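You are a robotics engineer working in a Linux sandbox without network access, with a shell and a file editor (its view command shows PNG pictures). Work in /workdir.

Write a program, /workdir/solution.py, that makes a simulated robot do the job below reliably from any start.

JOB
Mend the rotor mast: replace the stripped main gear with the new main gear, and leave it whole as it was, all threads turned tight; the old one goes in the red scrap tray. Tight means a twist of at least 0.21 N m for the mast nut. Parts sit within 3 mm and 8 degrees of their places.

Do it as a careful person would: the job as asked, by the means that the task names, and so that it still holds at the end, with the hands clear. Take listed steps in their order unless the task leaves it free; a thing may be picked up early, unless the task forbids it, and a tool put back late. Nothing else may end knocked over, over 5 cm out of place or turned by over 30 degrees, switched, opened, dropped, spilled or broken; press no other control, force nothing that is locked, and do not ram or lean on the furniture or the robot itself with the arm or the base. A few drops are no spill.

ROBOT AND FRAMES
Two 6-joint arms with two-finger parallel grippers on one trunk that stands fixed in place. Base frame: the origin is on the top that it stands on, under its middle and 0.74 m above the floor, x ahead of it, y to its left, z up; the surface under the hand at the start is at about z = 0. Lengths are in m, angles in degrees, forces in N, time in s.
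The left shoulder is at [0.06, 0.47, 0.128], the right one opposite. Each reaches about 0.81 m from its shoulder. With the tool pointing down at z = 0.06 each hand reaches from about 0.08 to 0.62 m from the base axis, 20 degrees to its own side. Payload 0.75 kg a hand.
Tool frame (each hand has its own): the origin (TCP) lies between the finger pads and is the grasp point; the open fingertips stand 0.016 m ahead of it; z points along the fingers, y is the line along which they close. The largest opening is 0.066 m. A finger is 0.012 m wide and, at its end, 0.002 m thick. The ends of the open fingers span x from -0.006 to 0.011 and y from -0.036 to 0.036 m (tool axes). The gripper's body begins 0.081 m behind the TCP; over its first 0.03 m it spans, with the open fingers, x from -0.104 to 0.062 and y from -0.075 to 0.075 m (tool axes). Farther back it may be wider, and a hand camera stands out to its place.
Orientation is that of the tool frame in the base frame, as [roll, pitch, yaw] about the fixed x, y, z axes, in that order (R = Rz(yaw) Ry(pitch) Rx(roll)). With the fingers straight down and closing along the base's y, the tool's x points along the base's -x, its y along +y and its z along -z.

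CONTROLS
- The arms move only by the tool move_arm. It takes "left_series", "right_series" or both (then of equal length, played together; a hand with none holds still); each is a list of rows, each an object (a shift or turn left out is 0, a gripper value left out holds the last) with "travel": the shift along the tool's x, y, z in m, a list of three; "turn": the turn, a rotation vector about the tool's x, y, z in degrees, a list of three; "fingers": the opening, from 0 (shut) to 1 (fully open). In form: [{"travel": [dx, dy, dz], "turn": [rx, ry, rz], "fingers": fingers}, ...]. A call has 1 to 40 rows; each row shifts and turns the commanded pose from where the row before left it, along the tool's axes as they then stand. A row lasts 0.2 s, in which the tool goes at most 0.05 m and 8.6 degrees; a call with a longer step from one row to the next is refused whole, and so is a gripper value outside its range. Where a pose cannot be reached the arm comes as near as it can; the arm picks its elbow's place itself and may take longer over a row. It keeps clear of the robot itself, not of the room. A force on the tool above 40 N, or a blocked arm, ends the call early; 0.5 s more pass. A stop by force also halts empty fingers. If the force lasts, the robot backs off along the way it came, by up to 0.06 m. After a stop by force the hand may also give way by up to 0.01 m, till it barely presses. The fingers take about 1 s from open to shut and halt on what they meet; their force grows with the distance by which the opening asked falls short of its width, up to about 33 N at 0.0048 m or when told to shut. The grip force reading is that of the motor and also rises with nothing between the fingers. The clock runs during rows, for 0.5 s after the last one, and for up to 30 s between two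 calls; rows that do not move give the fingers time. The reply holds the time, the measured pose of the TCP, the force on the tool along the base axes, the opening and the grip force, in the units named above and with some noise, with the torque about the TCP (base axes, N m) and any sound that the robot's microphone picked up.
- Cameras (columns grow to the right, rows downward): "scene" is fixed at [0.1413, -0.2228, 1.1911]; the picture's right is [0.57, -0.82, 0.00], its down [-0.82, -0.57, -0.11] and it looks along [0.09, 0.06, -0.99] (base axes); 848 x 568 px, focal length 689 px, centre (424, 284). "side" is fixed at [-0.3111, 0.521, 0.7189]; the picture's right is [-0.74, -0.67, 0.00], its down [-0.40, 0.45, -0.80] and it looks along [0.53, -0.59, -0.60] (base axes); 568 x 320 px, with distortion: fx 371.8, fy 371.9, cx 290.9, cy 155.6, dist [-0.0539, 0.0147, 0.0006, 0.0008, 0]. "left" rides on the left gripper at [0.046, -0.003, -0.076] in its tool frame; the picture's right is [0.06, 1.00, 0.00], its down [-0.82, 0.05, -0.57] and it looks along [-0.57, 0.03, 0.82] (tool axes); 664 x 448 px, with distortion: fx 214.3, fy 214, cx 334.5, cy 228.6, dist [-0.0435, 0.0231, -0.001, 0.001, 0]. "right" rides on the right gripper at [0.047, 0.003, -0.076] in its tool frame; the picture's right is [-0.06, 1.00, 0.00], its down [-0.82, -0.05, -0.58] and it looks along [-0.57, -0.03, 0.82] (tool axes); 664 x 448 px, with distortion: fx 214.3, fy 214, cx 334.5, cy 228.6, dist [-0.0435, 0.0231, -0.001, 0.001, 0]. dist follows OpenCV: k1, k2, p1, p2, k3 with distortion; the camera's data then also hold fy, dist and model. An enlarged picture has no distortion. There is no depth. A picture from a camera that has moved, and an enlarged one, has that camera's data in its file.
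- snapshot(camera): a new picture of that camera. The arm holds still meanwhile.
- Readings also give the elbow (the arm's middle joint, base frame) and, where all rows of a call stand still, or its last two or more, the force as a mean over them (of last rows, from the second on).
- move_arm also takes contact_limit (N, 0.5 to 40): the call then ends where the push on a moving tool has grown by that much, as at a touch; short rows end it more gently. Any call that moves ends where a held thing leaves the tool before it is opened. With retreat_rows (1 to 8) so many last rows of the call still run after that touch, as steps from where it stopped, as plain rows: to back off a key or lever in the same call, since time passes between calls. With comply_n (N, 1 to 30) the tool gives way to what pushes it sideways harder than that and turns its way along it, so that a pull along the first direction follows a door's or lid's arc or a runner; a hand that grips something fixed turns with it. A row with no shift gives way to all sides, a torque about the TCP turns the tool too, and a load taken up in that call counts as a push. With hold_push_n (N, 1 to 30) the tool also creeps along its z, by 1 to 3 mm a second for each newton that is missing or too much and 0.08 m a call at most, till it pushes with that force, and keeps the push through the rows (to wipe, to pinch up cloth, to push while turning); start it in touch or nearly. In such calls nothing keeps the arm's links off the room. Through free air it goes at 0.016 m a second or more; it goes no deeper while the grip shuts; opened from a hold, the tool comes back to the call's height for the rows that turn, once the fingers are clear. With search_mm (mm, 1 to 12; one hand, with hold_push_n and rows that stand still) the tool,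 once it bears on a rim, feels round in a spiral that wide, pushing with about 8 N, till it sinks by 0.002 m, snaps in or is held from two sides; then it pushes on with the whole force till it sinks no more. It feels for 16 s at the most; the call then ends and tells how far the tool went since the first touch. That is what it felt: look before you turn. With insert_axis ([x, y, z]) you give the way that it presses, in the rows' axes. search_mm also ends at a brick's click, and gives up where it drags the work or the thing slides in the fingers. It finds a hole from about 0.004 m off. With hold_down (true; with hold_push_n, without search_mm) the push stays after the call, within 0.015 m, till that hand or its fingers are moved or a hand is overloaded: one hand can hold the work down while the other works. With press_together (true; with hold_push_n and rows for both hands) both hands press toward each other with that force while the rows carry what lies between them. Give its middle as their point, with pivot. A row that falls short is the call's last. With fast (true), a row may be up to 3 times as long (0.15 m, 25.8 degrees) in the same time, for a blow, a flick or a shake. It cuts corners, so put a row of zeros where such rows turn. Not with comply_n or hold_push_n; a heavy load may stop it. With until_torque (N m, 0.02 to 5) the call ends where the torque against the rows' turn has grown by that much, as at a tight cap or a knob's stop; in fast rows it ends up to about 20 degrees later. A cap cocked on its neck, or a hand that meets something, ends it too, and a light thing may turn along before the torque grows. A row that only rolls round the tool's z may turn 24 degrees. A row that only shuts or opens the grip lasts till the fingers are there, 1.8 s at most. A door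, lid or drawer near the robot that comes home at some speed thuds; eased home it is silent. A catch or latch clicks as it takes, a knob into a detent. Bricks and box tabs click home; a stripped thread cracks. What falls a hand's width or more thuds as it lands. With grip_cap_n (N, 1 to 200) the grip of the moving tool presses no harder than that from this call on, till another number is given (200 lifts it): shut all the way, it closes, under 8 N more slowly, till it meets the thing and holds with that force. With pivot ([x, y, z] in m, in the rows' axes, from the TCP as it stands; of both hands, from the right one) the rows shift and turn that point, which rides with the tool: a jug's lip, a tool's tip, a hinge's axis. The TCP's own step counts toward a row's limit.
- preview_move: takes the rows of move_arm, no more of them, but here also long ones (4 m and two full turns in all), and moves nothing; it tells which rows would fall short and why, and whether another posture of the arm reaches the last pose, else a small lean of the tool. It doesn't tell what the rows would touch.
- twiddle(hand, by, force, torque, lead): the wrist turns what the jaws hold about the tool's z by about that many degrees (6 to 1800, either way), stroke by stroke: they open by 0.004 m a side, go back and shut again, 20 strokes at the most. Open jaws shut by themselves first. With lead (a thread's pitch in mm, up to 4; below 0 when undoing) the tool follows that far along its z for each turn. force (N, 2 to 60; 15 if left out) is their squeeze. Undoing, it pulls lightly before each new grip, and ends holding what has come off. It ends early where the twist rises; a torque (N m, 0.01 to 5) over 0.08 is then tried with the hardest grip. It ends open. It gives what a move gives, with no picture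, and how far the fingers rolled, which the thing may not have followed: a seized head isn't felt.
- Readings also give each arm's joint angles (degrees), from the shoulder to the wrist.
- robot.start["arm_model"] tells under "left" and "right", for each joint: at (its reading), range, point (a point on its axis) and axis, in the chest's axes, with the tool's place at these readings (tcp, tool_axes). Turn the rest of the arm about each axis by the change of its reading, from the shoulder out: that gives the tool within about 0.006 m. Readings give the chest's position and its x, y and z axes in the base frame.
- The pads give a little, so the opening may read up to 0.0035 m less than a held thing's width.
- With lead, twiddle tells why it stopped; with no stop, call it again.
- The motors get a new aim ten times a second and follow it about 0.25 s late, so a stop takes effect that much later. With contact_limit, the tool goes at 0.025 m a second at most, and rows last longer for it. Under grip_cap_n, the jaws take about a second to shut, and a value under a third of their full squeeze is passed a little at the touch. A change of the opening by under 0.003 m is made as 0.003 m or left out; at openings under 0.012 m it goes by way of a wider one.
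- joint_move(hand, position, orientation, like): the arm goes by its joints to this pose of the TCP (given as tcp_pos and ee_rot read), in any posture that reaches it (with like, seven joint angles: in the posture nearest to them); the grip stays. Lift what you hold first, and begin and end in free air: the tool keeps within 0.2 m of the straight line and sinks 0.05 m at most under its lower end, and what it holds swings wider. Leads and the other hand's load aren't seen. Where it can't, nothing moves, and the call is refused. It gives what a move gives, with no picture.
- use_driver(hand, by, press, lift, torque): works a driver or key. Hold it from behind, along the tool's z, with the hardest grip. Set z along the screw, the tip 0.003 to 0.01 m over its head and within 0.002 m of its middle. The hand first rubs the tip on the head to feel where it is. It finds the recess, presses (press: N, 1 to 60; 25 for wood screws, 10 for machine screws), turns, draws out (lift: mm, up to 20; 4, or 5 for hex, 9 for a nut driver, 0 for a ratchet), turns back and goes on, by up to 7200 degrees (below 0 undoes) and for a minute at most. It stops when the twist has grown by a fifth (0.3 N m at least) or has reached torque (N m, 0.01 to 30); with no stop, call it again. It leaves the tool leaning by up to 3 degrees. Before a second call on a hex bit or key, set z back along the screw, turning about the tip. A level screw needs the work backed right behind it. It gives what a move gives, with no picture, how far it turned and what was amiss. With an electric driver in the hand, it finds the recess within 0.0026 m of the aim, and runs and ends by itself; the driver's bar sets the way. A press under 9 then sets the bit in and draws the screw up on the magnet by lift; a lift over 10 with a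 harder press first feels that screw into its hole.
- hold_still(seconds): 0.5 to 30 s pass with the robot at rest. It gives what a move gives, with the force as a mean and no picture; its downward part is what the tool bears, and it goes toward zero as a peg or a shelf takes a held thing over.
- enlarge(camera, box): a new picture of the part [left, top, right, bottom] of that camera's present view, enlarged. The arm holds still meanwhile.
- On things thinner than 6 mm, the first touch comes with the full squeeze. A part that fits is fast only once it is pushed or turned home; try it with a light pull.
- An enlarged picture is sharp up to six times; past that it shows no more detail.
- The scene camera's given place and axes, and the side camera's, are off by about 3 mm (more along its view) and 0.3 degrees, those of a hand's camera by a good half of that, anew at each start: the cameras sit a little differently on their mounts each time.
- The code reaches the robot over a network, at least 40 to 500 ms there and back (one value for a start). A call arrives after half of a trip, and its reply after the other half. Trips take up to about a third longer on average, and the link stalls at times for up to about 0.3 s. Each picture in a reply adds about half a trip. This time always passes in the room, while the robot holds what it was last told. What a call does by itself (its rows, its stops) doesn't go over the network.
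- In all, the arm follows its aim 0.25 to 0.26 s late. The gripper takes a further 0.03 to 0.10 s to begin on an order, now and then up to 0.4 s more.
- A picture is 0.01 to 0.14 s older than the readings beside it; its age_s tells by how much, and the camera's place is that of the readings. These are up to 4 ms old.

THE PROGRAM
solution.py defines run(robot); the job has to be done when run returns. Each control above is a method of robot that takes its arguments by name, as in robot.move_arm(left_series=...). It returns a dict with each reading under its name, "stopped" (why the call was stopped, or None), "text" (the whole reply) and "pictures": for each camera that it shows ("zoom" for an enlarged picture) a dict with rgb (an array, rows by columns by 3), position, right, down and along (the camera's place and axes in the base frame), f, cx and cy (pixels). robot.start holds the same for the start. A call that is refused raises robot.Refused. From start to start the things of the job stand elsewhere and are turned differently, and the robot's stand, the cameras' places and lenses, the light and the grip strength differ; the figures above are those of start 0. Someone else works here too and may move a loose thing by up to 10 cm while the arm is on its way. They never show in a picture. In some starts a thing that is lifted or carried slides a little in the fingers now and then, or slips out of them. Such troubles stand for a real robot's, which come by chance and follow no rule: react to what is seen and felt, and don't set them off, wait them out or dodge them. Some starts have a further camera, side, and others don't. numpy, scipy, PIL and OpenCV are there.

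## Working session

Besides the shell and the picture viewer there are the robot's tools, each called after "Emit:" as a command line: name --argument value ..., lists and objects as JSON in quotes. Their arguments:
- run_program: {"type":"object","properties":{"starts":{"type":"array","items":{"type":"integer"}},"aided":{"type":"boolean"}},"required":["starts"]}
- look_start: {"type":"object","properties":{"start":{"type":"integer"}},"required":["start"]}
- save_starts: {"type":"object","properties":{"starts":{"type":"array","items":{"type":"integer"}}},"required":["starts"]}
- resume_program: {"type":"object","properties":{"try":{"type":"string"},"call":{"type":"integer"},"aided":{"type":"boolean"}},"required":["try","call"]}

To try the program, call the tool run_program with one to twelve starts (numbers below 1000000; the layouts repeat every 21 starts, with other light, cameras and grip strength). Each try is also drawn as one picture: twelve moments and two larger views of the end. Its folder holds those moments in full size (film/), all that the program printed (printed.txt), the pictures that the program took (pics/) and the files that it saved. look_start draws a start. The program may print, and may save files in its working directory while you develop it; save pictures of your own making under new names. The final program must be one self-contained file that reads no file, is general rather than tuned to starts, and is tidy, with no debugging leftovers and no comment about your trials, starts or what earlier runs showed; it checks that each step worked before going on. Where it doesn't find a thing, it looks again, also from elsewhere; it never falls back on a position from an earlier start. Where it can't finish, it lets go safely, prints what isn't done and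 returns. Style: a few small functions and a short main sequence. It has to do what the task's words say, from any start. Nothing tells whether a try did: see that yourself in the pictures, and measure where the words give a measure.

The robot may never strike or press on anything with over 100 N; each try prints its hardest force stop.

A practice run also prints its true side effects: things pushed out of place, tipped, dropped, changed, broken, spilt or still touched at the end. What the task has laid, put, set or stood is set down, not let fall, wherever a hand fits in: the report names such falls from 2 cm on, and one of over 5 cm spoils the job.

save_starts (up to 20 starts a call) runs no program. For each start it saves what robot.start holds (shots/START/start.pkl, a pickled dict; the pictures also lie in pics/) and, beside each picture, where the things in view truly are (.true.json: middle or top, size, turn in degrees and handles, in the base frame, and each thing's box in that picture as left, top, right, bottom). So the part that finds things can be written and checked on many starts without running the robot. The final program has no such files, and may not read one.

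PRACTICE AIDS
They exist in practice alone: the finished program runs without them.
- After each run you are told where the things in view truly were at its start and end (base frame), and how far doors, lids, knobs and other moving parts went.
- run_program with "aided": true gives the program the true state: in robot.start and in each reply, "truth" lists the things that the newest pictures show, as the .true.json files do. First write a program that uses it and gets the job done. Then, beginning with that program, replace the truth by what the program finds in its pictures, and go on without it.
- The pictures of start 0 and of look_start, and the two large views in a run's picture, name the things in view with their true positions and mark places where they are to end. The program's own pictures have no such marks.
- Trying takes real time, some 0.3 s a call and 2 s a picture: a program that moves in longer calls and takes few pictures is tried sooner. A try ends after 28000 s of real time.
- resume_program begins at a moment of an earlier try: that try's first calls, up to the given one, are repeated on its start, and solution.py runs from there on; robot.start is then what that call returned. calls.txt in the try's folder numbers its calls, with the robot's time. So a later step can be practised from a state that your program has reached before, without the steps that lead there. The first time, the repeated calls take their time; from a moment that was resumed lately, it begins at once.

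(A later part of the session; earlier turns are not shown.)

```bash
cd /workdir/dev; cat p3.py; cat p2.py
```

```text
# ---------------------------------------------------------------- the arms

JOINTS = [0, 1, 3, 4, 5, 6]
SLACK = 0.02  # the fingers open so much wider than a part
FIRST_DOUBT = np.diag(np.r_[np.radians([1.0, 1.0, 1.0, 2.5, 2.0, 3.0]), 0.008, 0.006, 0.004] ** 2)


def tool_pose(x, y, z, heading, tilt=0.0):
    """The fingers point down and lean by tilt toward heading, where the camera looks too."""
    return pose(x, y, z, heading, 180 - tilt)


class Arm:
    """Moves a tool to true poses in the board's frame, through the play and the false readings of the joints."""

    def __init__(self, robot, side):
        self.robot, self.side, self.model = robot, side, robot.start['arm_model'][side]
        self.note(robot.start)
        self.command = self.felt
        self.board = pose()
        self.faults = np.zeros(9)  # by how much the six joint readings and the board's place are off
        self.doubt = FIRST_DOUBT

    def note(self, reply):
        self.felt = pose(*reply[self.side + '_tcp_pos'], *reply[self.side + '_ee_rot'][::-1])
        self.angles = np.radians(reply[self.side + '_joint angles'])[JOINTS]
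        self.width, self.twist = reply[self.side + '_width'], -self.felt[:3, 2] @ reply[self.side + '_moment']
        self.chest = pose(*reply['chest position'])

    def kinematics(self, angles):
        """The tool's pose at these joint angles, and how each of the nine faults moves it there."""
        frame, lines = self.chest, []
        for joint, angle in zip(JOINTS, angles):
            axis, point = np.array(self.model['axis'][joint]), np.array(self.model['point'][joint])
            lines.append((frame[:3, :3] @ axis, carry(frame, point)))
            turn = axis * (angle - np.radians(self.model['at'][joint]))
            frame = frame @ shifted(pose(*point), np.r_[0, 0, 0, turn]) @ pose(*-point)
        tool = pose(*self.model['tcp'])
        tool[:3, :3] = np.transpose(self.model['tool_axes'])
        tool = frame @ tool
        effects = [np.r_[np.cross(axis, tool[:3, 3] - point), axis] for axis, point in lines]
        return tool, np.c_[np.transpose(effects), np.eye(6, 3)]

    def posture(self, felt, angles):
        """The joint angles near the given ones that read as this pose, and the effects of the faults there."""
        for _ in range(4):
            tool, effects = self.kinematics(angles)
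            angles = angles + np.linalg.lstsq(effects[:, :6], gap(tool, felt), rcond=1e-3)[0]
        return angles, effects

    def tool(self, change=0.0):
        """Where the tool truly is."""
        return inv(self.board) @ shifted(self.felt, self.posture(self.felt, self.angles)[1] @ self.faults + change)

    @staticmethod
    def lead(effects, ways=0.0):
        """How far the command has to lie beyond the tool, against the arm's sag and against the friction of
        joints that are heading these ways. Both grow at the shoulder as the arm stretches."""
        lever = abs(effects[2, 1])
        play, sag = np.array([0.2, 0.55 + lever, 0.42, 0.18, 0.18, 0.18]), np.array([0, 0.75 - 3.2 * lever, 0, 0, 0, 0])
        return effects[:, :6] @ np.radians(ways * play + sag)

    def relaxed(self):
        """The command under which the tool stays where it is and presses on nothing."""
        return shifted(self.felt, self.lead(self.posture(self.felt, self.angles)[1]))

    def send(self, rows, **options):
        """Play the rows; tells whether they ran to their end."""
        for first in range(0, len(rows), 40):
            reply = self.robot.move_arm(**{self.side + '_series': rows[first:first + 40]}, **options)
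            self.note(reply)
            if reply['stopped']:
                self.command = self.felt
                return False
        return True

    def follow(self, aims):
        rows = []
        for aim in aims:
            start, change = self.command, gap(self.command, aim)
            count = int(max(norm(change[:3]) / 0.048, np.degrees(norm(change[3:])) / 8.4)) + 1
            for share in np.arange(1, count + 1) / count:
                before, self.command = self.command, shifted(start, share * change)
                step = gap(pose(), inv(before) @ self.command)
                rows.append({'travel': step[:3].tolist(), 'turn': np.degrees(step[3:]).tolist()})
        return self.send(rows)

    def glide(self, goal, pace=0.03, free=True):
        """One straight move. A free one ends relaxed, and its miss corrects the idea of the command."""
        start = self.tool()
        change = gap(start, goal)
        count = int(max(norm(change[:3]) / pace, np.degrees(norm(change[3:])) / 6)) + 1
        angles, effects = self.posture(self.felt, self.angles)
        aims, ways = [], np.zeros(6)
        for share in np.arange(1, count + 1) / count:
            before = angles
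            for _ in range(2):
                felt = shifted(self.board @ shifted(start, share * change), -effects @ self.faults)
                angles, effects = self.posture(felt, angles)
            ways += (np.sign(angles - before) - ways) * np.minimum(abs(angles - before) / np.radians(0.1), 1)
            aims.append(shifted(felt, self.lead(effects, ways)))
        if not self.follow(aims + aims[-1:] + [aims[-1], shifted(felt, self.lead(effects))] * free):
            return False
        if free:
            excess = np.linalg.lstsq(effects[:, :6], gap(felt, self.felt), rcond=1e-3)[0]
            self.command = shifted(self.command, effects[:, :6] @ np.clip(0.35 * excess, -0.005, 0.005))
        return True

    def move(self, goal, within, pace=0.03):
        """Go through free air, till the tool is within that distance sideways and twice that in height."""
        for attempt in range(5):
            arrived = self.glide(goal, pace)
            miss = gap(goal, self.tool())
            if not arrived or attempt > 0 and norm(miss[:3]) > within + 0.007:
                raise Trouble(f'the {self.side} arm does not get to its goal')
            if max(norm(miss[:2]), abs(miss[2]) / 2, norm(miss[3:]) * 0.06) < within:
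                return

    def ceiling(self, goal):
        """The greatest height to which the arm can raise the tool over this pose."""
        shoulder, elbow, wrist = np.array(self.model['point'])[[1, 3, 5]]
        span = norm(elbow - shoulder) + norm(wrist - elbow) - 0.008
        way = carry(inv(self.chest) @ self.board @ goal, np.array([0, 0, -norm(self.model['tcp'] - wrist)])) - shoulder
        return goal[2, 3] - way[2] + np.sqrt(max(span ** 2 - way[:2] @ way[:2], 0))

    def lift(self, height):
        """Rise straight up to that height."""
        start = self.tool()
        rise = min(height, self.ceiling(start)) - start[2, 3]
        if rise > 0.003:
            for level in np.linspace(0, rise, int(rise / 0.06) + 2)[1:]:
                if not self.glide(pose(z=level) @ start, 0.01, free=False):
                    raise Trouble(f'the {self.side} hand is caught')

    def roll(self, angle, step=23.0, **options):
        """Turn the wrist alone; a positive angle drives a nut down."""
        count = int(abs(angle) / step) + 1
        self.command = self.command @ pose(yaw=angle)
        return self.send([{'turn': [0, 0, angle / count]}] * count, **options)

    def wrist(self):
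        """How far the wrist is wound, in the sense of roll()."""
        return np.degrees(self.angles[5]) * np.sign(np.dot(self.model['axis'][6], self.model['tool_axes'][2]))

    def fingers(self, width):
        self.send([{'fingers': min(width / 0.066, 1.0)}])


class Hand(Arm):
    """An arm with its camera, and the part that it holds."""

    def __init__(self, robot, side):
        super().__init__(robot, side)
        self.eye = None  # the camera's pose in the tool's frame
        self.part = self.hold = None  # the held part, and its pose in the tool's frame

    def send(self, rows, **options):
        finished = super().send(rows, **options)
        if self.part and abs(self.width - self.part.width) > 0.005:
            raise Trouble(f'the {self.release().name} is not between the fingers')
        return finished

    def view(self, picture):
        return View(picture, [carry(inv(self.eye), outline) for outline in finger_outlines(self.width)])

    def snapshot(self):
        return self.view(self.robot.snapshot(camera=self.side)['pictures'][self.side])

    def enlarge(self, view, frame, radius):
        """An enlarged view of a thing of that radius, which is at that pose in the camera's frame."""
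        size, point = np.array(view.clear.shape[::-1]), carry(frame, np.array([0, 0, 0.01]))
        half = size * np.clip(view.lens['f'] * min(radius + 0.022, 0.07) / norm(point) / size[1], 1 / 12, 1 / 3)
        middle = np.clip(view.project(point), half, size - half)
        box = [int(value) for value in np.r_[middle - half, middle + half]]
        return self.view(self.robot.enlarge(camera=self.side, box=box)['pictures']['zoom'])

    def calibrate(self):
        """Learn from the sight of the fingers where the camera sits."""
        self.fingers(0.045)
        picture = self.robot.snapshot(camera=self.side)['pictures'][self.side]
        self.eye = inv(self.felt) @ camera_of(picture)
        close = self.enlarge(View(picture), inv(self.eye) @ pose(z=-0.01), 0.018)
        change, _, support = fit([View(picture), View(close.lens)], fingers_shape(self.width),
                                 lambda change: inv(shifted(self.eye, change)), spread(0.002, 0.05), starts=10)
        if support > 0.5:
            self.eye = shifted(self.eye, change)

    def screens(self):
        return [(self.part.shape, inv(self.eye) @ self.hold)] if self.part else []

    def locate(self, views, landmarks, least=0.35):
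        """Correct the idea of where the tool is by the sight of known things; tells whether they were seen."""
        effects = self.posture(self.felt, self.angles)[1]
        tool = self.board @ self.tool()
        doubt = self.doubt + np.diag(np.r_[np.radians([0.07] * 3 + [0.15] * 3), [0.0003] * 3] ** 2)
        before = effects @ doubt @ effects.T
        starts = int(np.clip(np.degrees(np.trace(before[3:, 3:]) ** 0.5) * 14, 3, 60))
        change, after, support = fit(
            views, landmarks, lambda change: inv(shifted(tool, change) @ self.eye) @ self.board,
            before, self.screens(), starts)
        if support > least:
            gain = doubt @ effects.T @ inv(before)
            self.faults, self.doubt = self.faults + gain @ change, doubt - gain @ (before - after) @ gain.T
        return support > least

    def camera(self):
        return self.tool() @ self.eye

    def check_hold(self, view):
        """Measure how the part sits between the fingers; tells whether it was seen."""
        part = self.part
        close = self.enlarge(view, inv(self.eye) @ self.hold, part.radius)
        on_axis = np.kron(spread(0.004, 5)[2:4, 2:4], np.outer(self.hold[:3, 2], self.hold[:3, 2]))
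        change, _, support = fit([view, close], part.shape, lambda change: inv(self.eye) @ shifted(self.hold, change),
                                 spread([0.0025, 0.001, 0.0025], [1, 5, 1]) + on_axis, starts=40)
        if support > 0.35:
            self.hold = shifted(self.hold, change)
        return support > 0.35

    def lower(self, place):
        """Lower the held part straight to the place till it bears on something; returns how far above it is then."""
        goal = place @ inv(self.hold)
        start = self.tool()[2, 3] - goal[2, 3]
        levels = np.linspace(start - 0.014, 0.006, int(start / 0.025) + 1) if start > 0.022 else []
        for level in [*levels, -0.006]:
            going = self.glide(pose(z=level) @ goal, 0.004 if level < 0 else 0.007, free=False)
            height = self.tool()[2, 3] - goal[2, 3]
            if not going or height - level > 0.006:
                break
        return height

    def release(self):
        """Open the fingers, and note where the part comes to lie."""
        part, self.part = self.part, None
        part.settle(self.tool() @ self.hold)
        self.follow([self.relaxed()])
        self.fingers(part.width + SLACK)
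        return part


# ---------------------------------------------------------------- what the things look like

def hue(weights, least, width=0.08):
    """Scores pixels from 0 to 1 by how far a mix of their colour shares exceeds least."""
    return lambda rgb: np.clip((rgb @ weights / (rgb.max(-1) + 10) - least) / width, 0, 1)


def dark(rgb):
    return np.clip((120 - rgb.max(-1)) / 40, 0, 1)


def pale(rgb):
    return np.clip((rgb.min(-1) / (rgb.max(-1) + 10) - 0.65) / 0.1, 0, 1)


def gear_shape(tint):
    hub, bore, rim = Cylinder(0.016, 0.0097, 0.0286), ring(0.0054, 0.028), ring(0.0481, 0.0106)
    holes, sinks = ([ring(radius, 0.010, y=y) for y in (-0.028, 0.028)] for radius in (0.0035, 0.0044))
    spokes = [carry(pose(yaw=yaw), line((0.018, y, 0.011), (0.046, y, 0.011), 0.003))
              for yaw, y in product(range(0, 360, 60), (-0.0015, 0.0015))]
    close_up = Shape([hub], [bore, rim, ring(0.0546, 0.010)[::2]] + sinks + spokes)
    return Shape([hub, Cylinder(0.0546, 0, 0.010)], [bore, rim[::2]] + holes, tint, ring(0.04, 0.010)[::4, 0], close_up)


def head_shape():
    solids = [Cylinder(0.016, 0, 0.029)]
    for yaw in (0, 180):
        solids += [Cylinder(0.010, 0.0205, 0.0505, pose(z=0.0145, yaw=yaw, roll=90)),
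                   Box(-0.0094, 0.0094, 0.050, 0.0764, 0.004, 0.0228, pose(yaw=yaw))]
    return Shape(solids, [], dark, line((0, -0.06, 0.023), (0, 0.06, 0.023), 0.008)[:, 0])


def swashplate_shape():
    links = [pose(z=0.006, yaw=yaw) for yaw in (-60, 60, 180)]
    balls = [Cylinder(0.003, -0.0006, 0.0006, link @ pose(0.036)) for link in links]
    rods = [carry(link, line((0.027, y, 0), (0.033, y, 0), 0.0008)) for link in links for y in (-0.0016, 0.0016)]
    return Shape([Cylinder(0.0258, 0, 0.012), Cylinder(0.018, 0.012, 0.020), Cylinder(0.0095, 0.020, 0.036)] + balls,
                 rods, hue([-1, 0, 1], 0.4), ring(0.022, 0.012)[::4, 0])


def board_shape():
    cleats = [Box(0.0512, 0.0605, -0.048, 0.048, 0.010, 0.019, pose(yaw=yaw)) for yaw in (0, 180)]
    cleats += [Box(-0.04, 0.04, 0.0612, 0.0705, 0.010, 0.019, pose(yaw=yaw)) for yaw in (0, 180)]
    spots = np.vstack([line((0.13, -0.33, 0.010), (0.13, 0.33, 0.010), 0.04),
                       line((-0.03, 0.10, 0.010), (-0.03, 0.33, 0.010), 0.04)])[:, 0]
    return Shape(cleats, [rectangle(-0.069, 0.179, -0.354, 0.354, 0.0102, 0.006)], hue([-1, 0, 1], 0.0), spots)


def stand_shape():
    pins = [Cylinder(0.0029, 0.036, 0.046, pose(y=y)) for y in (-0.028, 0.028)]
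    return Shape([Cylinder(0.0328, 0.0325, 0.0365), Cylinder(0.005, 0.036, 0.155), Cylinder(0.004, 0.155, 0.165)]
                 + pins).at(pose(z=0.010))


def fingers_shape(width):
    marks = []
    for side in (-1, 1):
        y = side * width / 2
        marks += [line((-0.0013, y, 0.016), (0.0083, y, 0.016), 0.0012),
                  line((-0.0013, y, 0.016), (-0.0073, y, -0.019)),
                  line((0.0083, y + side * 0.0027, 0.016), (0.0154, y + side * 0.0117, -0.014))]
    return Shape([], marks)


def finger_outlines(width):
    """What each finger hides from the hand's camera, in the tool's frame."""
    outline = np.array([(-0.002, -0.0005, 0.017), (0.0095, -0.0005, 0.017), (0.0095, 0.004, 0.017),
                        (0.017, 0.013, -0.014), (0.021, 0.046, -0.03), (0.024, 0.07, -0.05),
                        (-0.02, 0.07, -0.07), (-0.017, -0.0005, -0.07)]) + [0, width / 2, 0]
    return outline, outline * [1, -1, 1]


def hand_points(width):
    """Points on the fingers and the palm, in the tool's frame."""
    profile = [(z, np.interp(z, [-0.081, -0.04, -0.014, 0.016], [0.045, 0.035, 0.013, 0.003]))
               for z in np.linspace(-0.08, 0.016, 25)]
    fingers = [(x, side * (width / 2 + share * thickness), z)
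               for x, side, share, (z, thickness) in product((-0.006, 0.012), (-1, 1), (0, 1), profile)]
    palm = product(np.linspace(-0.104, 0.062, 22), np.linspace(-0.075, 0.075, 20), (-0.081, -0.13))
    return np.array(fingers + list(palm))


RED = hue([1, -1.5, 0.5], 0.15)
YELLOW = hue([0, 1, -1], 0.1)
BOARD = board_shape()
STAND = stand_shape()
TRAY = Shape([], [rectangle(-0.075, 0.075, -0.075, 0.075, 0.025, 0.005)], RED,
             rectangle(-0.064, 0.064, -0.064, 0.064, 0.004, 0.025)[:, 0])
NUT = Shape([Cylinder(0.016, 0, 0.014)], [ring(0.0044, 0.014)], YELLOW, ring(0.011, 0.014)[::3, 0])
HEAD = head_shape()
SWASHPLATE = swashplate_shape()
BLOCK = Shape([Cylinder(0.0148, 0, 0.028)], [ring(0.0105, 0.028), ring(0.0062, 0.028)], RED,
              ring(0.0127, 0.028)[::3, 0])
OLD_GEAR = gear_shape(YELLOW)
NEW_GEAR = gear_shape(pale)
```

```bash
cd /workdir/dev; cat p1.py; cat hooks.py; cat build.sh
```

```text
"""Replace the stripped main gear of the rotor mast by the new one.

All places are in the board's frame: its origin lies on the table under the middle of the stand's nest,
y runs along the board away from the tray, and z is up. The hands read their own pose only roughly, so
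each picture first tells where the hand is over the board, and then where the thing in question is.
"""
from copy import copy
from itertools import cycle, product

import cv2
import numpy as np
from numpy.linalg import inv, norm
from scipy.spatial import ConvexHull
from scipy.spatial.transform import Rotation


class Trouble(Exception):
    """A step did not come out as it should."""


# ---------------------------------------------------------------- poses

def pose(x=0.0, y=0.0, z=0.0, yaw=0.0, pitch=0.0, roll=0.0):
    """A rigid transform, with its angles in degrees."""
    result = np.eye(4)
    for turn in np.diag(np.radians([roll, pitch, yaw])):
        result[:3, :3] = cv2.Rodrigues(turn)[0] @ result[:3, :3]
    result[:3, 3] = x, y, z
    return result


def shifted(start, change):
    """The pose shifted by change[:3] and turned about its own origin by change[3:] (radians)."""
    result = start.copy()
    result[:3, :3] = cv2.Rodrigues(np.asarray(change[3:], float))[0] @ start[:3, :3]
    result[:3, 3] += change[:3]
    return result


def gap(start, end):
    """The change that takes one pose to the other."""
    turn = Rotation.from_matrix(end[:3, :3] @ start[:3, :3].T).as_rotvec()
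    return np.r_[end[:3, 3] - start[:3, 3], turn]


def carry(frame, points):
    return points @ frame[:3, :3].T + frame[:3, 3]


def yaw_of(frame):
    return np.degrees(np.arctan2(frame[1, 0], frame[0, 0]))


def lean_of(frame):
    return np.degrees(np.arccos(np.clip(frame[2, 2], -1, 1)))


def wrap(angle, period=360):
    return (angle + period / 2) % period - period / 2


def spread(shift, turn):
    """The covariance of a pose that is unsure by so many metres and degrees."""
    return np.diag(np.r_[np.broadcast_to(shift, 3), np.radians(np.broadcast_to(turn, 3))] ** 2)


# ---------------------------------------------------------------- shapes
# An edge is an array of pairs: a point on it, and a second point just beside it along the edge.

def line(start, end, spacing=0.002):
    start, way = np.array(start, float), np.subtract(end, start)
    count = max(2, int(norm(way) / spacing))
    points = start + np.outer((np.arange(count) + 0.5) / count, way)
    return np.stack([points, points + 1e-4 * way / norm(way)], 1)


def ring(radius, z, x=0.0, y=0.0):
    count = int(np.clip(radius * 3000, 16, 64))
    angle = np.linspace(0, 2 * np.pi, count, endpoint=False)[:, None] + [0, 1e-4 / radius]
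    return np.stack([x + radius * np.cos(angle), y + radius * np.sin(angle), z + 0 * angle], 2)


def rectangle(x0, x1, y0, y1, z, spacing=0.003):
    corners = [(x0, y0, z), (x1, y0, z), (x1, y1, z), (x0, y1, z)]
    return np.vstack([line(corners[k - 1], corners[k], spacing) for k in range(4)])


class Box:
    """A solid that shows its top edges and hides what is behind it."""

    def __init__(self, x0, x1, y0, y1, z0, z1, frame=np.eye(4)):
        self.low, self.high, self.frame = np.array([x0, y0, z0]), np.array([x1, y1, z1]), frame

    def outline(self, eye):
        return rectangle(self.low[0], self.high[0], self.low[1], self.high[1], self.high[2])

    def passage(self, eye, rays):
        """Where each ray enters and leaves, as shares of its length."""
        ends = (np.array([self.low + 3e-4, self.high - 3e-4])[:, None] - eye) / rays
        return ends.min(0).max(1), ends.max(0).min(1)


class Cylinder(Box):
    def __init__(self, radius, z0, z1, frame=np.eye(4)):
        super().__init__(-radius, radius, -radius, radius, z0 + 5e-4, z1 - 5e-4, frame)  # less the chamfers
        self.radius = radius

    def outline(self, eye):
        z0, z1, distance = self.low[2], self.high[2], norm(eye[:2])
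        edges = [ring(self.radius, z0), ring(self.radius, z1)]
        if distance > 1.2 * self.radius:
            for angle in np.arctan2(eye[1], eye[0]) + np.arccos(self.radius / distance) * np.array([-1, 1]):
                x, y = self.radius * np.cos(angle), self.radius * np.sin(angle)
                edges.append(line((x, y, z0), (x, y, z1)))
        return np.vstack(edges)

    def passage(self, eye, rays):
        enter, leave = super().passage(eye, rays)
        a, b = (rays[:, :2] ** 2).sum(1), rays[:, :2] @ eye[:2]
        root = np.sqrt(np.maximum(b * b - a * (eye[:2] @ eye[:2] - (self.radius - 3e-4) ** 2), 0))
        return np.maximum(enter, (-b - root) / a), np.minimum(leave, (-b + root) / a)


class Shape:
    """Solids, the lines drawn on them, and spots that have the colour which tint() scores.
    A close-up is a finer shape that stands in for this one at short range."""

    def __init__(self, solids=(), marks=(), tint=None, spots=None, close_up=None):
        self.solids, self.marks = list(solids), list(marks)
        self.tint, self.spots, self.close_up = tint, spots, close_up

    def __add__(self, other):
        return Shape(self.solids + other.solids, self.marks + other.marks)

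    def at(self, frame):
        solids = [copy(solid) for solid in self.solids]
        for solid in solids:
            solid.frame = frame @ solid.frame
        return Shape(solids, [carry(frame, mark) for mark in self.marks])

    def edges(self, eye):
        """The edges that face an eye at that place."""
        if self.close_up and norm(eye) < 0.17:
            return self.close_up.edges(eye)
        edges = np.vstack(self.marks + [carry(solid.frame, solid.outline(carry(inv(solid.frame), eye)))
                                        for solid in self.solids])
        return edges[~self.hides(eye, edges[:, 0])]

    def hides(self, eye, points):
        hidden = np.zeros(len(points), bool)
        for solid in self.solids:
            back = inv(solid.frame)
            origin = carry(back, eye)
            enter, leave = solid.passage(origin, carry(back, points) - origin + 1e-9)
            hidden |= np.maximum(enter, 0) < np.minimum(leave, 1)
        return hidden


# ---------------------------------------------------------------- pictures

def sample(image, pixels):
    pixels = np.clip(pixels, -9, 9999).astype(np.float32)
    return cv2.remap(image, pixels, None, cv2.INTER_LINEAR, borderMode=cv2.BORDER_REPLICATE)


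class View:
    """A picture, less what lies within the given outlines (points in the camera's frame)."""

    def __init__(self, picture, outlines=()):
        self.lens = picture
        self.image = cv2.GaussianBlur(picture['rgb'].astype(np.float32), (0, 0), 0.8)
        self.clear = np.pad(np.ones_like(self.image[3:-3, 3:-3, 0]), 3)
        for outline in outlines:
            cv2.fillPoly(self.clear, [np.rint(self.project(outline)).astype(np.int32)], 0)

    def project(self, points):
        lens, depth = self.lens, np.maximum(points[..., 2], 1e-3)
        x, y = points[..., 0] / depth, points[..., 1] / depth
        if 'dist' in lens:
            k1, k2, p1, p2, k3 = lens['dist']
            r = x * x + y * y
            gain = 1 + k1 * r + k2 * r ** 2 + k3 * r ** 3
            x, y = (x * gain + 2 * p1 * x * y + p2 * (r + 2 * x * x),
                    y * gain + 2 * p2 * x * y + p1 * (r + 2 * y * y))
        return np.stack([lens['cx'] + lens['f'] * x, lens['cy'] + lens.get('fy', lens['f']) * y], -1) - 0.5

    def shows(self, points, screens=()):
        """Which of the points (camera frame) are in the picture and not behind one of the screens."""
        seen = (points[:, 2] > 0.02) & (sample(self.clear, self.project(points[None]))[0] > 0.9)
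        for shape, frame in screens:
            back = inv(frame)
            seen &= ~shape.hides(back[:3, 3], carry(back, points))
        return seen

    def colour(self, shape, frame):
        """How well the picture has the colour of the shape, which is at that pose in the camera's frame."""
        spots = carry(frame, shape.spots)
        tints = shape.tint(sample(self.image, self.project(spots[None]))[0])[self.shows(spots)]
        return tints.sum() / max(len(tints), 1)

    def match(self, edges, reach):
        """For each edge point: the normal, how far along it the picture has an edge, and how clearly."""
        pixels = self.project(edges)
        along = pixels[:, 1] - pixels[:, 0]
        along /= norm(along, axis=1, keepdims=True) + 1e-12
        normal = along[:, ::-1] * [-1, 1]
        steps = np.arange(-reach - 2, reach + 2.1, 0.5)
        across = pixels[:, :1] + steps[:, None] * normal[:, None]
        profile = sum(sample(self.image, across + side * along[:, None]) for side in (-1.5, 0, 1.5)) / 3
        slope = 2 * norm(np.gradient(profile, axis=1), axis=2)
        before, here, after = slope[:, :-2], slope[:, 1:-1], slope[:, 2:]
        steps = steps[1:-1]
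        peak = (here >= before) & (here > after) & (here > 4) & (abs(steps) <= reach)
        merit = peak * np.sqrt(np.minimum(here, 40)) * np.exp(-(steps / reach) ** 2)
        best = np.arange(len(edges)), merit.argmax(1)
        fine = (before - after)[best] / np.minimum((before - 2 * here + after)[best], -1e-6) / 4
        return normal, steps[best[1]] + fine * peak[best], peak[best] * np.minimum(here[best] / 12, 1)


def camera_of(picture):
    """The camera's pose in the base frame, as the picture gives it."""
    result = pose(*picture['position'])
    result[:3, :3] = Rotation.from_matrix(np.c_[picture['right'], picture['down'], picture['along']]).as_matrix()
    return result


def refine(views, shape, seen, doubt, screens, guess, reaches):
    """Adjust guess till the shape, at seen(guess) in the camera's frame, lies on the pictures' edges.

    doubt is the covariance of guess about zero. Returns the new guess, its covariance, and the share of
    the shape's edges that the pictures bear out.
    """
    known = inv(doubt)
    for reach in reaches:
        frame = seen(guess)
        edges = shape.edges(inv(frame)[:3, 3])
        shown = [(view, edges[view.shows(carry(frame, edges[:, 0]), screens)]) for view in views]
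        shown = [(view, edges) for view, edges in shown if len(edges) > 8]
        if not shown:
            return guess, doubt, 0.0
        for _ in range(2):
            frame, nudged = seen(guess), [seen(guess + 1e-5 * unit) for unit in np.eye(len(guess))]
            rows = []
            for view, edges in shown:
                normal, offset, clarity = view.match(carry(frame, edges), reach)
                pixels = view.project(np.array([carry(other, edges[:, 0]) for other in [frame] + nudged]))
                rows.append(np.c_[((pixels[1:] - pixels[0]) * normal).sum(2).T / 1e-5, offset, clarity])
            rows = np.vstack(rows)
            slopes, offset, clarity = rows[:, :-2], rows[:, -2], rows[:, -1]
            step = np.zeros(len(guess))
            for scale in reach / np.array([2, 3, 4, 4]):
                weight = clarity / (1 + ((offset - slopes @ step) / scale) ** 2) ** 2 / max(scale, 1.5) ** 2
                sureness = slopes.T @ (slopes * weight[:, None]) + known
                step = np.linalg.solve(sureness, slopes.T @ (weight * offset) - known @ guess)
            guess = guess + step
    return guess, inv(sureness), np.mean(clarity * np.exp(-((offset - slopes @ step) / 1.3) ** 2))


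def fit(views, shape, seen, doubt, screens=(), starts=6):
    """The best of many refinements, which begin at guesses that are scattered as the doubt says: about zero at
    first, and then about the best so far. Further views then sharpen the best ones and settle their distance."""
    def ranked(results):
        return sorted(results, key=lambda result: -result[2])

    def attempt(guess, reaches, views=views):
        return refine(views, shape, seen, doubt, screens, guess, reaches)

    steps = np.random.default_rng(0).multivariate_normal(np.zeros(len(doubt)), doubt, starts)
    steps[0], results = 0, []
    for index, (step, reaches) in enumerate(zip(steps, cycle([(5, 3), (10, 5, 3), (20, 10, 5, 3)]))):
        guess = step if index <= starts / 2 else results[0][0] + 0.4 * step
        results = ranked(results + [attempt(guess, reaches, views[:1])])
    if len(views) == 1:
        return attempt(results[0][0], [2.5])
    results = ranked(attempt(result[0], (reach, 4, 2.5)) for result, reach in zip(results, (4, 9, 6)))
    best = results[0][0] * [1, 1, 1, 0, 0, 1]
    away = np.array([norm(seen(best + 1e-4 * unit)[:3, 3]) - norm(seen(best)[:3, 3]) for unit in np.eye(6)]) / 1e-4
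    return ranked(results + [attempt(best + way * away, (9, 4, 2.5)) for way in np.linspace(-0.006, 0.009, 6)])[0]


def search(view, camera, shape, around, area, cell, yaws):
    """The upright pose at which the shape suits the view best: between the area's two corners, at the height
    of around, and turned from it by one of the yaws."""
    edges = shape.edges(carry(inv(around), camera[:3, 3]))
    edges = edges[abs(edges[:, 1, 2] - edges[:, 0, 2]) < 1e-6]
    margin, spans = int(norm(edges[:, 0, :2], axis=1).max() / cell) + 2, np.rint(np.ptp(area, 0) / cell).astype(int) + 1
    steps = [low + np.arange(-margin, span + margin) * cell for low, span in zip(area[0], spans)]
    grid = np.stack(np.meshgrid(*steps, around[2, 3], indexing='ij'), -1)[:, :, 0]
    tints, grains = {}, {}
    for level in set(np.r_[edges[:, 0, 2], shape.spots[:, 2]].round(5)):
        pixels = view.project(carry(inv(camera), grid + [0, 0, level]))
        top, clear = cv2.GaussianBlur(sample(view.image, pixels), (0, 0), 0.7), sample(view.clear, pixels)
        grain = ((np.gradient(top, axis=1) - 1j * np.gradient(top, axis=0)) ** 2).sum(2)
        tints[level], grains[level] = clear * shape.tint(top), clear * grain / (abs(grain) + 60)

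    def layers(maps, points):
        for (i, j), z in zip(np.rint(points[:, :2] / cell).astype(int) + margin, points[:, 2].round(5)):
            yield maps[z][i:i + spans[0], j:j + spans[1]]

    best = -1.0, around
    for yaw in yaw_of(around) + np.array(yaws):
        turned = carry(pose(yaw=yaw), edges)
        along = (turned[:, 1] - turned[:, 0]) @ [1e4, -1e4j, 0]
        lines = sum(layer * way ** 2 for layer, way in zip(layers(grains, turned[:, 0]), along)).real
        colour = sum(layers(tints, carry(pose(yaw=yaw), shape.spots)))
        score = lines / len(edges) * colour / len(shape.spots)
        i, j = np.unravel_index(score.argmax(), score.shape)
        if score[i, j] > best[0]:
            best = score[i, j], pose(*grid[i + margin, j + margin], yaw)
    return best[1]


# ---- dev hooks
import pickle, os, time, traceback, builtins
np.set_printoptions(precision=4, suppress=True, linewidth=220)
NAMES = {'stripped gear': 'stripped main gear', 'new gear': 'main gear'}
HALF = {'mast nut': .007, 'rotor head': .0145, 'swashplate': .018, 'bearing block': .014, 'stripped gear': .014, 'new gear': .014, 'scrap tray': .0125}
LOG = open('log.txt', 'w', buffering=1); REC = open('rec.pk', 'wb')
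def log(*a): builtins.print(*a, file=LOG)
def print(*a): builtins.print(f'[{SPY.n}]', *a); log(f'[{SPY.n}] PRINT', *a)
class Spy:
    def __init__(s, robot): s.r = robot; s.n = 0; s.truth = {}; s.start = robot.start; s.Refused = robot.Refused; s.last = robot.start if 'left_tcp_pos' in robot.start else None; s.k = 0
    def __getattr__(s, name):
        def call(**k):
            t = time.time(); r = getattr(s.r, name)(**k); s.n += 1
            a = TIMES.setdefault(name, [0, 0.0, 0]); a[0] += 1; a[1] += time.time() - t; a[2] += len(k.get('left_series', k.get('right_series', [])))
            if 'left_tcp_pos' in r: s.last = r
            if r.get('truth') is not None:
                tr = r['truth']; tr = tr['things'] if isinstance(tr, dict) else tr
                held = [NAMES.get(h.part.name, h.part.name) for h in (BENCH.left, BENCH.right) if h.part]
                for t in tr:
                    o = s.truth.get(t['name'])
                    if o and 'centre' in t and t['name'] not in held and not o['held'] and norm(np.subtract(o['centre'], t['centre'])) > .004:
                        log(f"[{s.n}] MOVED {t['name']} {o['centre']} (call {o['n']}) -> {t['centre']} yaw {o.get('yaw')}->{t.get('yaw')} tilt {t.get('tilt')}")
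                    s.truth[t['name']] = dict(t, n=s.n, held=t['name'] in held)
            odd = [l for l in r['text'].split('\n') if name in ('move_arm', 'hold_still') and not l.startswith(('t:', 'left_', 'right_', 'chest', 'stopped')) and 'joints allow' not in l and l.strip()]
            if r.get('stopped') or odd: log(f'[{s.n}] !!', str(r.get('stopped'))[:90], ' | '.join(odd)[:200], [(h.side, (h.tool()[:3, 3] * 1000).round(), r[h.side + '_tcp_pos'], r[h.side + '_width']) for h in (BENCH.left, BENCH.right) if h.side + '_series' in k])
            return r
        return call
SPY = BENCH = None; TIMES = {}
def D(A): return 'None' if A is None else f"{(A[:3,3]*1000).round(1)} y{yaw_of(A):.1f} l{lean_of(A):.1f}"
def vs_truth(name, A):
    t = SPY.truth.get(NAMES.get(name, name))
    if not t or t['n'] < SPY.n - 2 or A is None: return ''
    B = pose(*SITE) if SITE else BENCH.right.board
    c = carry(B @ A, np.array([-.004 * (name == 'swashplate'), 0, HALF[name]]))
    return f" |est-true {((c - t['centre'])*1000).round(1)} ty{t['yaw']+90:.1f} tt{t['tilt']}"
def record(kind, views, **k):
    pics = [(dict(v.lens, rgb=cv2.imencode('.png', v.lens['rgb'])[1]), cv2.imencode('.png', v.clear.astype(np.uint8))[1]) for v in views]
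    pickle.dump(dict(kind=kind, n=SPY.n, pics=pics, site=SITE, truth={a: b for a, b in SPY.truth.items() if b['n'] >= SPY.n - 2}, places={a: b.place for a, b in things(BENCH).items()}, **k), REC); REC.flush()
SITE = None
LASTFIT = []
_fit, _search, _colour = fit, search, View.colour
def fit(views, shape, seen, doubt, screens=(), starts=6):
    r = _fit(views, shape, seen, doubt, screens, starts); LASTFIT[:] = [r[2], r[0], -1]
    SPY.k += 1
    if PICS:
        from PIL import Image
        view, frame = views[-1], seen(r[0]); im = view.lens['rgb'].copy()
        X = carry(frame, shape.edges(inv(frame)[:3, 3])[:, 0])
        for u in view.project(X[view.shows(X, screens)]): cv2.circle(im, tuple(int(x) for x in np.round(u * 16)), 12, (255, 0, 255), -1, cv2.LINE_AA, 4)
        Image.fromarray(im).save(f'f{SPY.n:04d}_{SPY.k}.jpg', quality=88)
    return r
def colour(*a):
    r = _colour(*a); LASTFIT[2] = r; return r
View.colour = colour
def wrapm(cls, name, after):
    f = getattr(cls, name)
    def g(self, *a, **k):
        n0 = SPY.n; t0 = self.tool()
        r = f(self, *a, **k)
        after(self, r, n0, t0, *a, **k); return r
    setattr(cls, name, g)
def F(h): return SPY.last[h.side + '_wrist_force'] if SPY.last else ''
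def E(e): return f"{(e[:3]*1000).round(1)} {np.degrees(e[3:]).round(1)}"
wrapm(Hand, 'locate', lambda h, r, n0, t0, *a: log(f'[{SPY.n}] look {r} s{LASTFIT[0]:.2f} shift {E(gap(t0, h.tool()))} at {(h.tool()[:3,3]*1000).round()}'))
wrapm(Hand, 'check_hold', lambda h, r, n0, t0, *a: log(f'[{SPY.n}] hold {r} {h.part.name} s{LASTFIT[0]:.2f} w{h.width} d {E(LASTFIT[1])} part {D(h.tool() @ h.hold)}' + vs_truth(h.part.name, h.tool() @ h.hold)))
wrapm(Hand, 'calibrate', lambda h, r, n0, t0: log(f'[{SPY.n}] calibrate s{LASTFIT[0]:.2f} {E(LASTFIT[1])} eye {(h.eye[:3,3]*1000).round(1)}'))
wrapm(Hand, 'lower', lambda h, r, n0, t0, p: log(f'[{SPY.n}] lower x{SPY.n-n0} {r*1000:.1f} part {D(h.tool() @ h.hold)} F{F(h)}'))
wrapm(Arm, 'move', lambda h, r, n0, t0, g, *a, **k: VERBOSE and log(f'[{SPY.n}]   move x{SPY.n-n0} to {(g[:3,3]*1000).round()} err {E(gap(g, h.tool()))}'))
wrapm(Arm, 'glide', lambda h, r, n0, t0, g, *a, **k: VERBOSE > 1 and log(f'[{SPY.n}]     glide to {(g[:3,3]*1000).round()} err {E(gap(g, h.tool()))} F{F(h)}'))
wrapm(Arm, 'roll', lambda h, r, n0, t0, *a, **k: log(f'[{SPY.n}] roll {a[0]:.0f} {r} q6 {h.wrist():.1f} tw {h.twist:.2f} at {(h.tool()[:3,3]*1000).round(1)} w{h.width} F{F(h)}'))
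_spot = spot
def spot(views, camera, thing, around, radius, *a, **k):
    if RECORD: record('spot', views, camera=camera, thing=thing.name, around=around, radius=radius)
    r = _spot(views, camera, thing, around, radius, *a, **k)
    log(f'[{SPY.n}] spot {thing.name} {r} r{radius} c0 s{LASTFIT[0]:.2f} t{LASTFIT[2]:.2f} {D(thing.place)}' + vs_truth(thing.name, thing.place)); return r
def things(b): return {k: v for k, v in vars(b).items() if isinstance(v, Thing)}
def save(b, i):
    key = {id(v): k for k, v in things(b).items()}
    st = dict(n=SPY.n, site=SITE, places={k: v.place for k, v in things(b).items()},
              hands={s: {k: (key.get(id(v)) if k == 'part' else v) for k, v in vars(getattr(b, s)).items() if k != 'robot'} for s in ('left', 'right')})
    pickle.dump(st, open(f'state{i}.pkl', 'wb')); log(f'==== step {i} {STEPS[i][0] if i < len(STEPS) else ""} at call {SPY.n} ({time.time()-T0:.0f} s, cpu {time.process_time():.0f})')
def run(robot):
    global SPY, BENCH, SITE, T0
    T0 = time.time(); SPY = Spy(robot); first = 0
    if RESUME:
        st = pickle.load(open(f'/workdir/runs/{RESUME[0]}/state{RESUME[1]}.pkl', 'rb')); first = RESUME[1]
        SPY.start = dict(pickle.load(open(f'/workdir/runs/{RESUME[0]}/start.pk', 'rb'))); SPY.n = st['n']; SITE = st['site']
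    pickle.dump(dict(SPY.start), open('start.pk', 'wb'))
    b = BENCH = Bench(SPY)
    if RESUME:
        for k, v in st['places'].items(): getattr(b, k).place = v
        for s, v in st['hands'].items():
            h = getattr(b, s); vars(h).update(v); h.part = h.part and getattr(b, h.part)
            if FOREIGN: h.note(robot.start); h.command = h.relaxed()
    elif 'truth' in robot.start:
        tr = robot.start['truth']; tr = tr['things'] if isinstance(tr, dict) else tr
        SITE = [t['centre'][:2] for t in tr if t['name'] == 'mast stand'][0]
    try:
        for i, (name, step) in enumerate(STEPS):
            if first <= i < LAST:
                save(b, i)
                if not persist(b, step): print('NOT DONE', name); return
        save(b, min(LAST, len(STEPS)))
        extra(b)
    except Exception as e: traceback.print_exc(file=LOG); print('FAILED', repr(e))
def extra(b): pass
RESUME, LAST, VERBOSE, PICS, RECORD = None, 99, 1, True, True
FORCE = FOREIGN = 0
_whereabouts, _overview = whereabouts, overview
def whereabouts(bench, hand, thing):
    skip = FORCE and thing.place is not None and not thing.on_mast()
    for k, place in enumerate(_whereabouts(bench, hand, thing)):
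        log(f'[{SPY.n}] whereabouts {thing.name} {k} {D(place)}', 'skipped' if skip and k == 0 else '')
        if not (skip and k == 0): yield place
def overview(*a):
    return FORCE < 2 and _overview(*a)
#!/bin/bash
# build.sh final | build.sh dev 'python lines'
cd /workdir/dev
if [ "$1" = final ]; then cat p1.py p2.py p3.py p4.py > ../solution.py; else (cat p1.py p2.py p3.py p4.py hooks.py; echo "$2") > ../solution.py; fi
python -c "import ast;ast.parse(open('/workdir/solution.py').read())"
```

View /workdir/runs/038_start310/film.png

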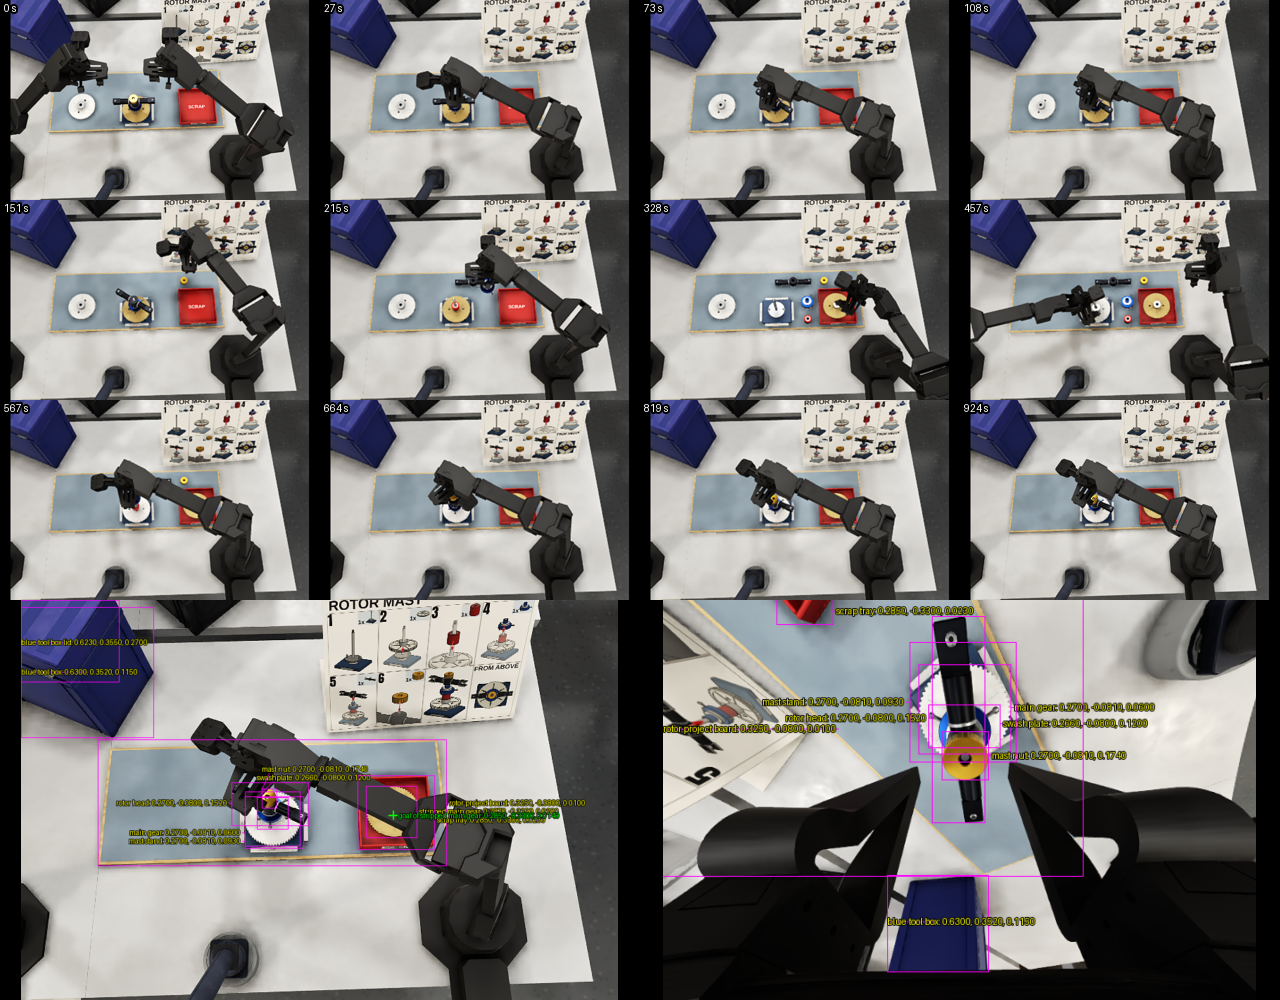

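```bash
cd /workdir/runs/038_start310; ls pics | wc -l; ls pics | tr '\n' ' ' | head -c 6000; echo; wc -l calls.txt; cut -c1-170 calls.txt | sed -n '1,5p'
```

```text
296
000_left.json 000_left.png 000_right.json 000_right.png 000_scene.json 000_scene.png 000_side.json 000_side.png 004_left.json 004_left.png 005_zoom.json 005_zoom.png 008_right.json 008_right.png 009_zoom.json 009_zoom.png 010_scene.json 010_scene.png 011_scene.json 011_scene.png 012_scene.json 012_scene.png 015_right.json 015_right.png 018_right.json 018_right.png 023_right.json 023_right.png 024_zoom.json 024_zoom.png 034_right.json 034_right.png 035_zoom.json 035_zoom.png 043_right.json 043_right.png 044_zoom.json 044_zoom.png 052_right.json 052_right.png 053_zoom.json 053_zoom.png 061_right.json 061_right.png 062_zoom.json 062_zoom.png 070_right.json 070_right.png 071_zoom.json 071_zoom.png 079_right.json 079_right.png 080_zoom.json 080_zoom.png 092_right.json 092_right.png 093_zoom.json 093_zoom.png 096_right.json 096_right.png 097_zoom.json 097_zoom.png 106_right.json 106_right.png 107_zoom.json 107_zoom.png 120_right.json 120_right.png 121_zoom.json 121_zoom.png 125_right.json 125_right.png 126_zoom.json 126_zoom.png 135_right.json 135_right.png 136_zoom.json 136_zoom.png 149_right.json 149_right.png 150_zoom.json 150_zoom.png 154_right.json 154_right.png 155_zoom.json 155_zoom.png 165_right.json 165_right.png 166_zoom.json 166_zoom.png 177_right.json 177_right.png 178_zoom.json 178_zoom.png 183_right.json 183_right.png 184_zoom.json 184_zoom.png 195_right.json 195_right.png 196_zoom.json 196_zoom.png 210_right.json 210_right.png 214_right.json 214_right.png 215_zoom.json 215_zoom.png 220_right.json 220_right.png 221_zoom.json 221_zoom.png 232_right.json 232_right.png 233_zoom.json 233_zoom.png 242_right.json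 242_right.png 244_right.json 244_right.png 251_left.json 251_left.png 253_left.json 253_left.png 257_left.json 257_left.png 262_left.json 262_left.png 263_zoom.json 263_zoom.png 271_left.json 271_left.png 272_zoom.json 272_zoom.png 283_left.json 283_left.png 285_left.json 285_left.png 291_left.json 291_left.png 295_left.json 295_left.png 296_zoom.json 296_zoom.png 306_left.json 306_left.png 307_zoom.json 307_zoom.png 323_left.json 323_left.png 324_zoom.json 324_zoom.png 330_right.json 330_right.png 337_right.json 337_right.png 338_zoom.json 338_zoom.png 347_right.json 347_right.png 348_zoom.json 348_zoom.png 362_right.json 362_right.png 363_zoom.json 363_zoom.png 366_right.json 366_right.png 373_right.json 373_right.png 374_zoom.json 374_zoom.png 383_right.json 383_right.png 384_zoom.json 384_zoom.png 397_right.json 397_right.png 398_zoom.json 398_zoom.png 401_right.json 401_right.png 408_right.json 408_right.png 409_zoom.json 409_zoom.png 420_right.json 420_right.png 421_zoom.json 421_zoom.png 431_right.json 431_right.png 432_zoom.json 432_zoom.png 435_right.json 435_right.png 439_right.json 439_right.png 440_zoom.json 440_zoom.png 452_right.json 452_right.png 453_zoom.json 453_zoom.png 462_right.json 462_right.png 463_zoom.json 463_zoom.png 473_right.json 473_right.png 474_zoom.json 474_zoom.png 482_right.json 482_right.png 483_zoom.json 483_zoom.png 490_right.json 490_right.png 491_zoom.json 491_zoom.png 502_right.json 502_right.png 503_zoom.json 503_zoom.png 512_right.json 512_right.png 513_zoom.json 513_zoom.png 529_right.json 529_right.png 530_zoom.json 530_zoom.png 531_right.json 531_right.png 532_zoom.json 532_zoom.png 539_right.json 539_right.png 540_zoom.json 540_zoom.png 558_right.json 558_right.png 559_zoom.json 559_zoom.png 560_right.json 560_right.png 562_zoom.json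 562_zoom.png 569_right.json 569_right.png 570_zoom.json 570_zoom.png 582_right.json 582_right.png 583_zoom.json 583_zoom.png 584_right.json 584_right.png 585_zoom.json 585_zoom.png 592_right.json 592_right.png 593_zoom.json 593_zoom.png 610_right.json 610_right.png 611_zoom.json 611_zoom.png 612_right.json 612_right.png 613_zoom.json 613_zoom.png 620_right.json 620_right.png 621_zoom.json 621_zoom.png 633_right.json 633_right.png 634_zoom.json 634_zoom.png 635_right.json 635_right.png 636_zoom.json 636_zoom.png 643_right.json 643_right.png 644_zoom.json 644_zoom.png 656_right.json 656_right.png 657_zoom.json 657_zoom.png 658_right.json 658_right.png 659_zoom.json 659_zoom.png 
607 calls.txt
1 4.2 s move_arm
2 5.4 s move_arm
3 5.5 s snapshot
4 5.7 s enlarge
5 8.8 s move_arm
```

```bash
cd /workdir; ls dev
```

```text
__pycache__
a.pkl
a.png
an1.py
an2.py
an3.py
an4.py
an5.py
an6.py
b.pkl
b.png
b1.pkl
b1.py
b2.py
build.sh
c.png
core.py
fit0.py
fit1.py
g1.pkl
g1.py
g2.py
g3.py
g4.pkl
g4.py
g5.py
g6.pkl
g6.py
g7.py
g8.py
g9.py
h1.py
hooks.py
k1.pkl
k1.py
k2.py
k3.py
k4.py
k5.pkl
k5.py
k6.py
k7.py
lay.py
lay2.py
lib.py
m0.png
m1.py
m12.png
m18.png
m2.py
m3.py
m6.png
mont.py
n1.py
near.py
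o1.txt
o2.txt
old
p1.py
p2.py
p3.py
p4.py
plot.py
r1.py
rec.py
s1.py
s2.pkl
s2.py
s3.py
s4.py
s5.py
t1.py
t2.py
t3.py
u1.py
u2.pkl
u2.py
u3.py
u4.py
u5.py
u6.py
u7.py
u8.py
vis.py
x1.py
```

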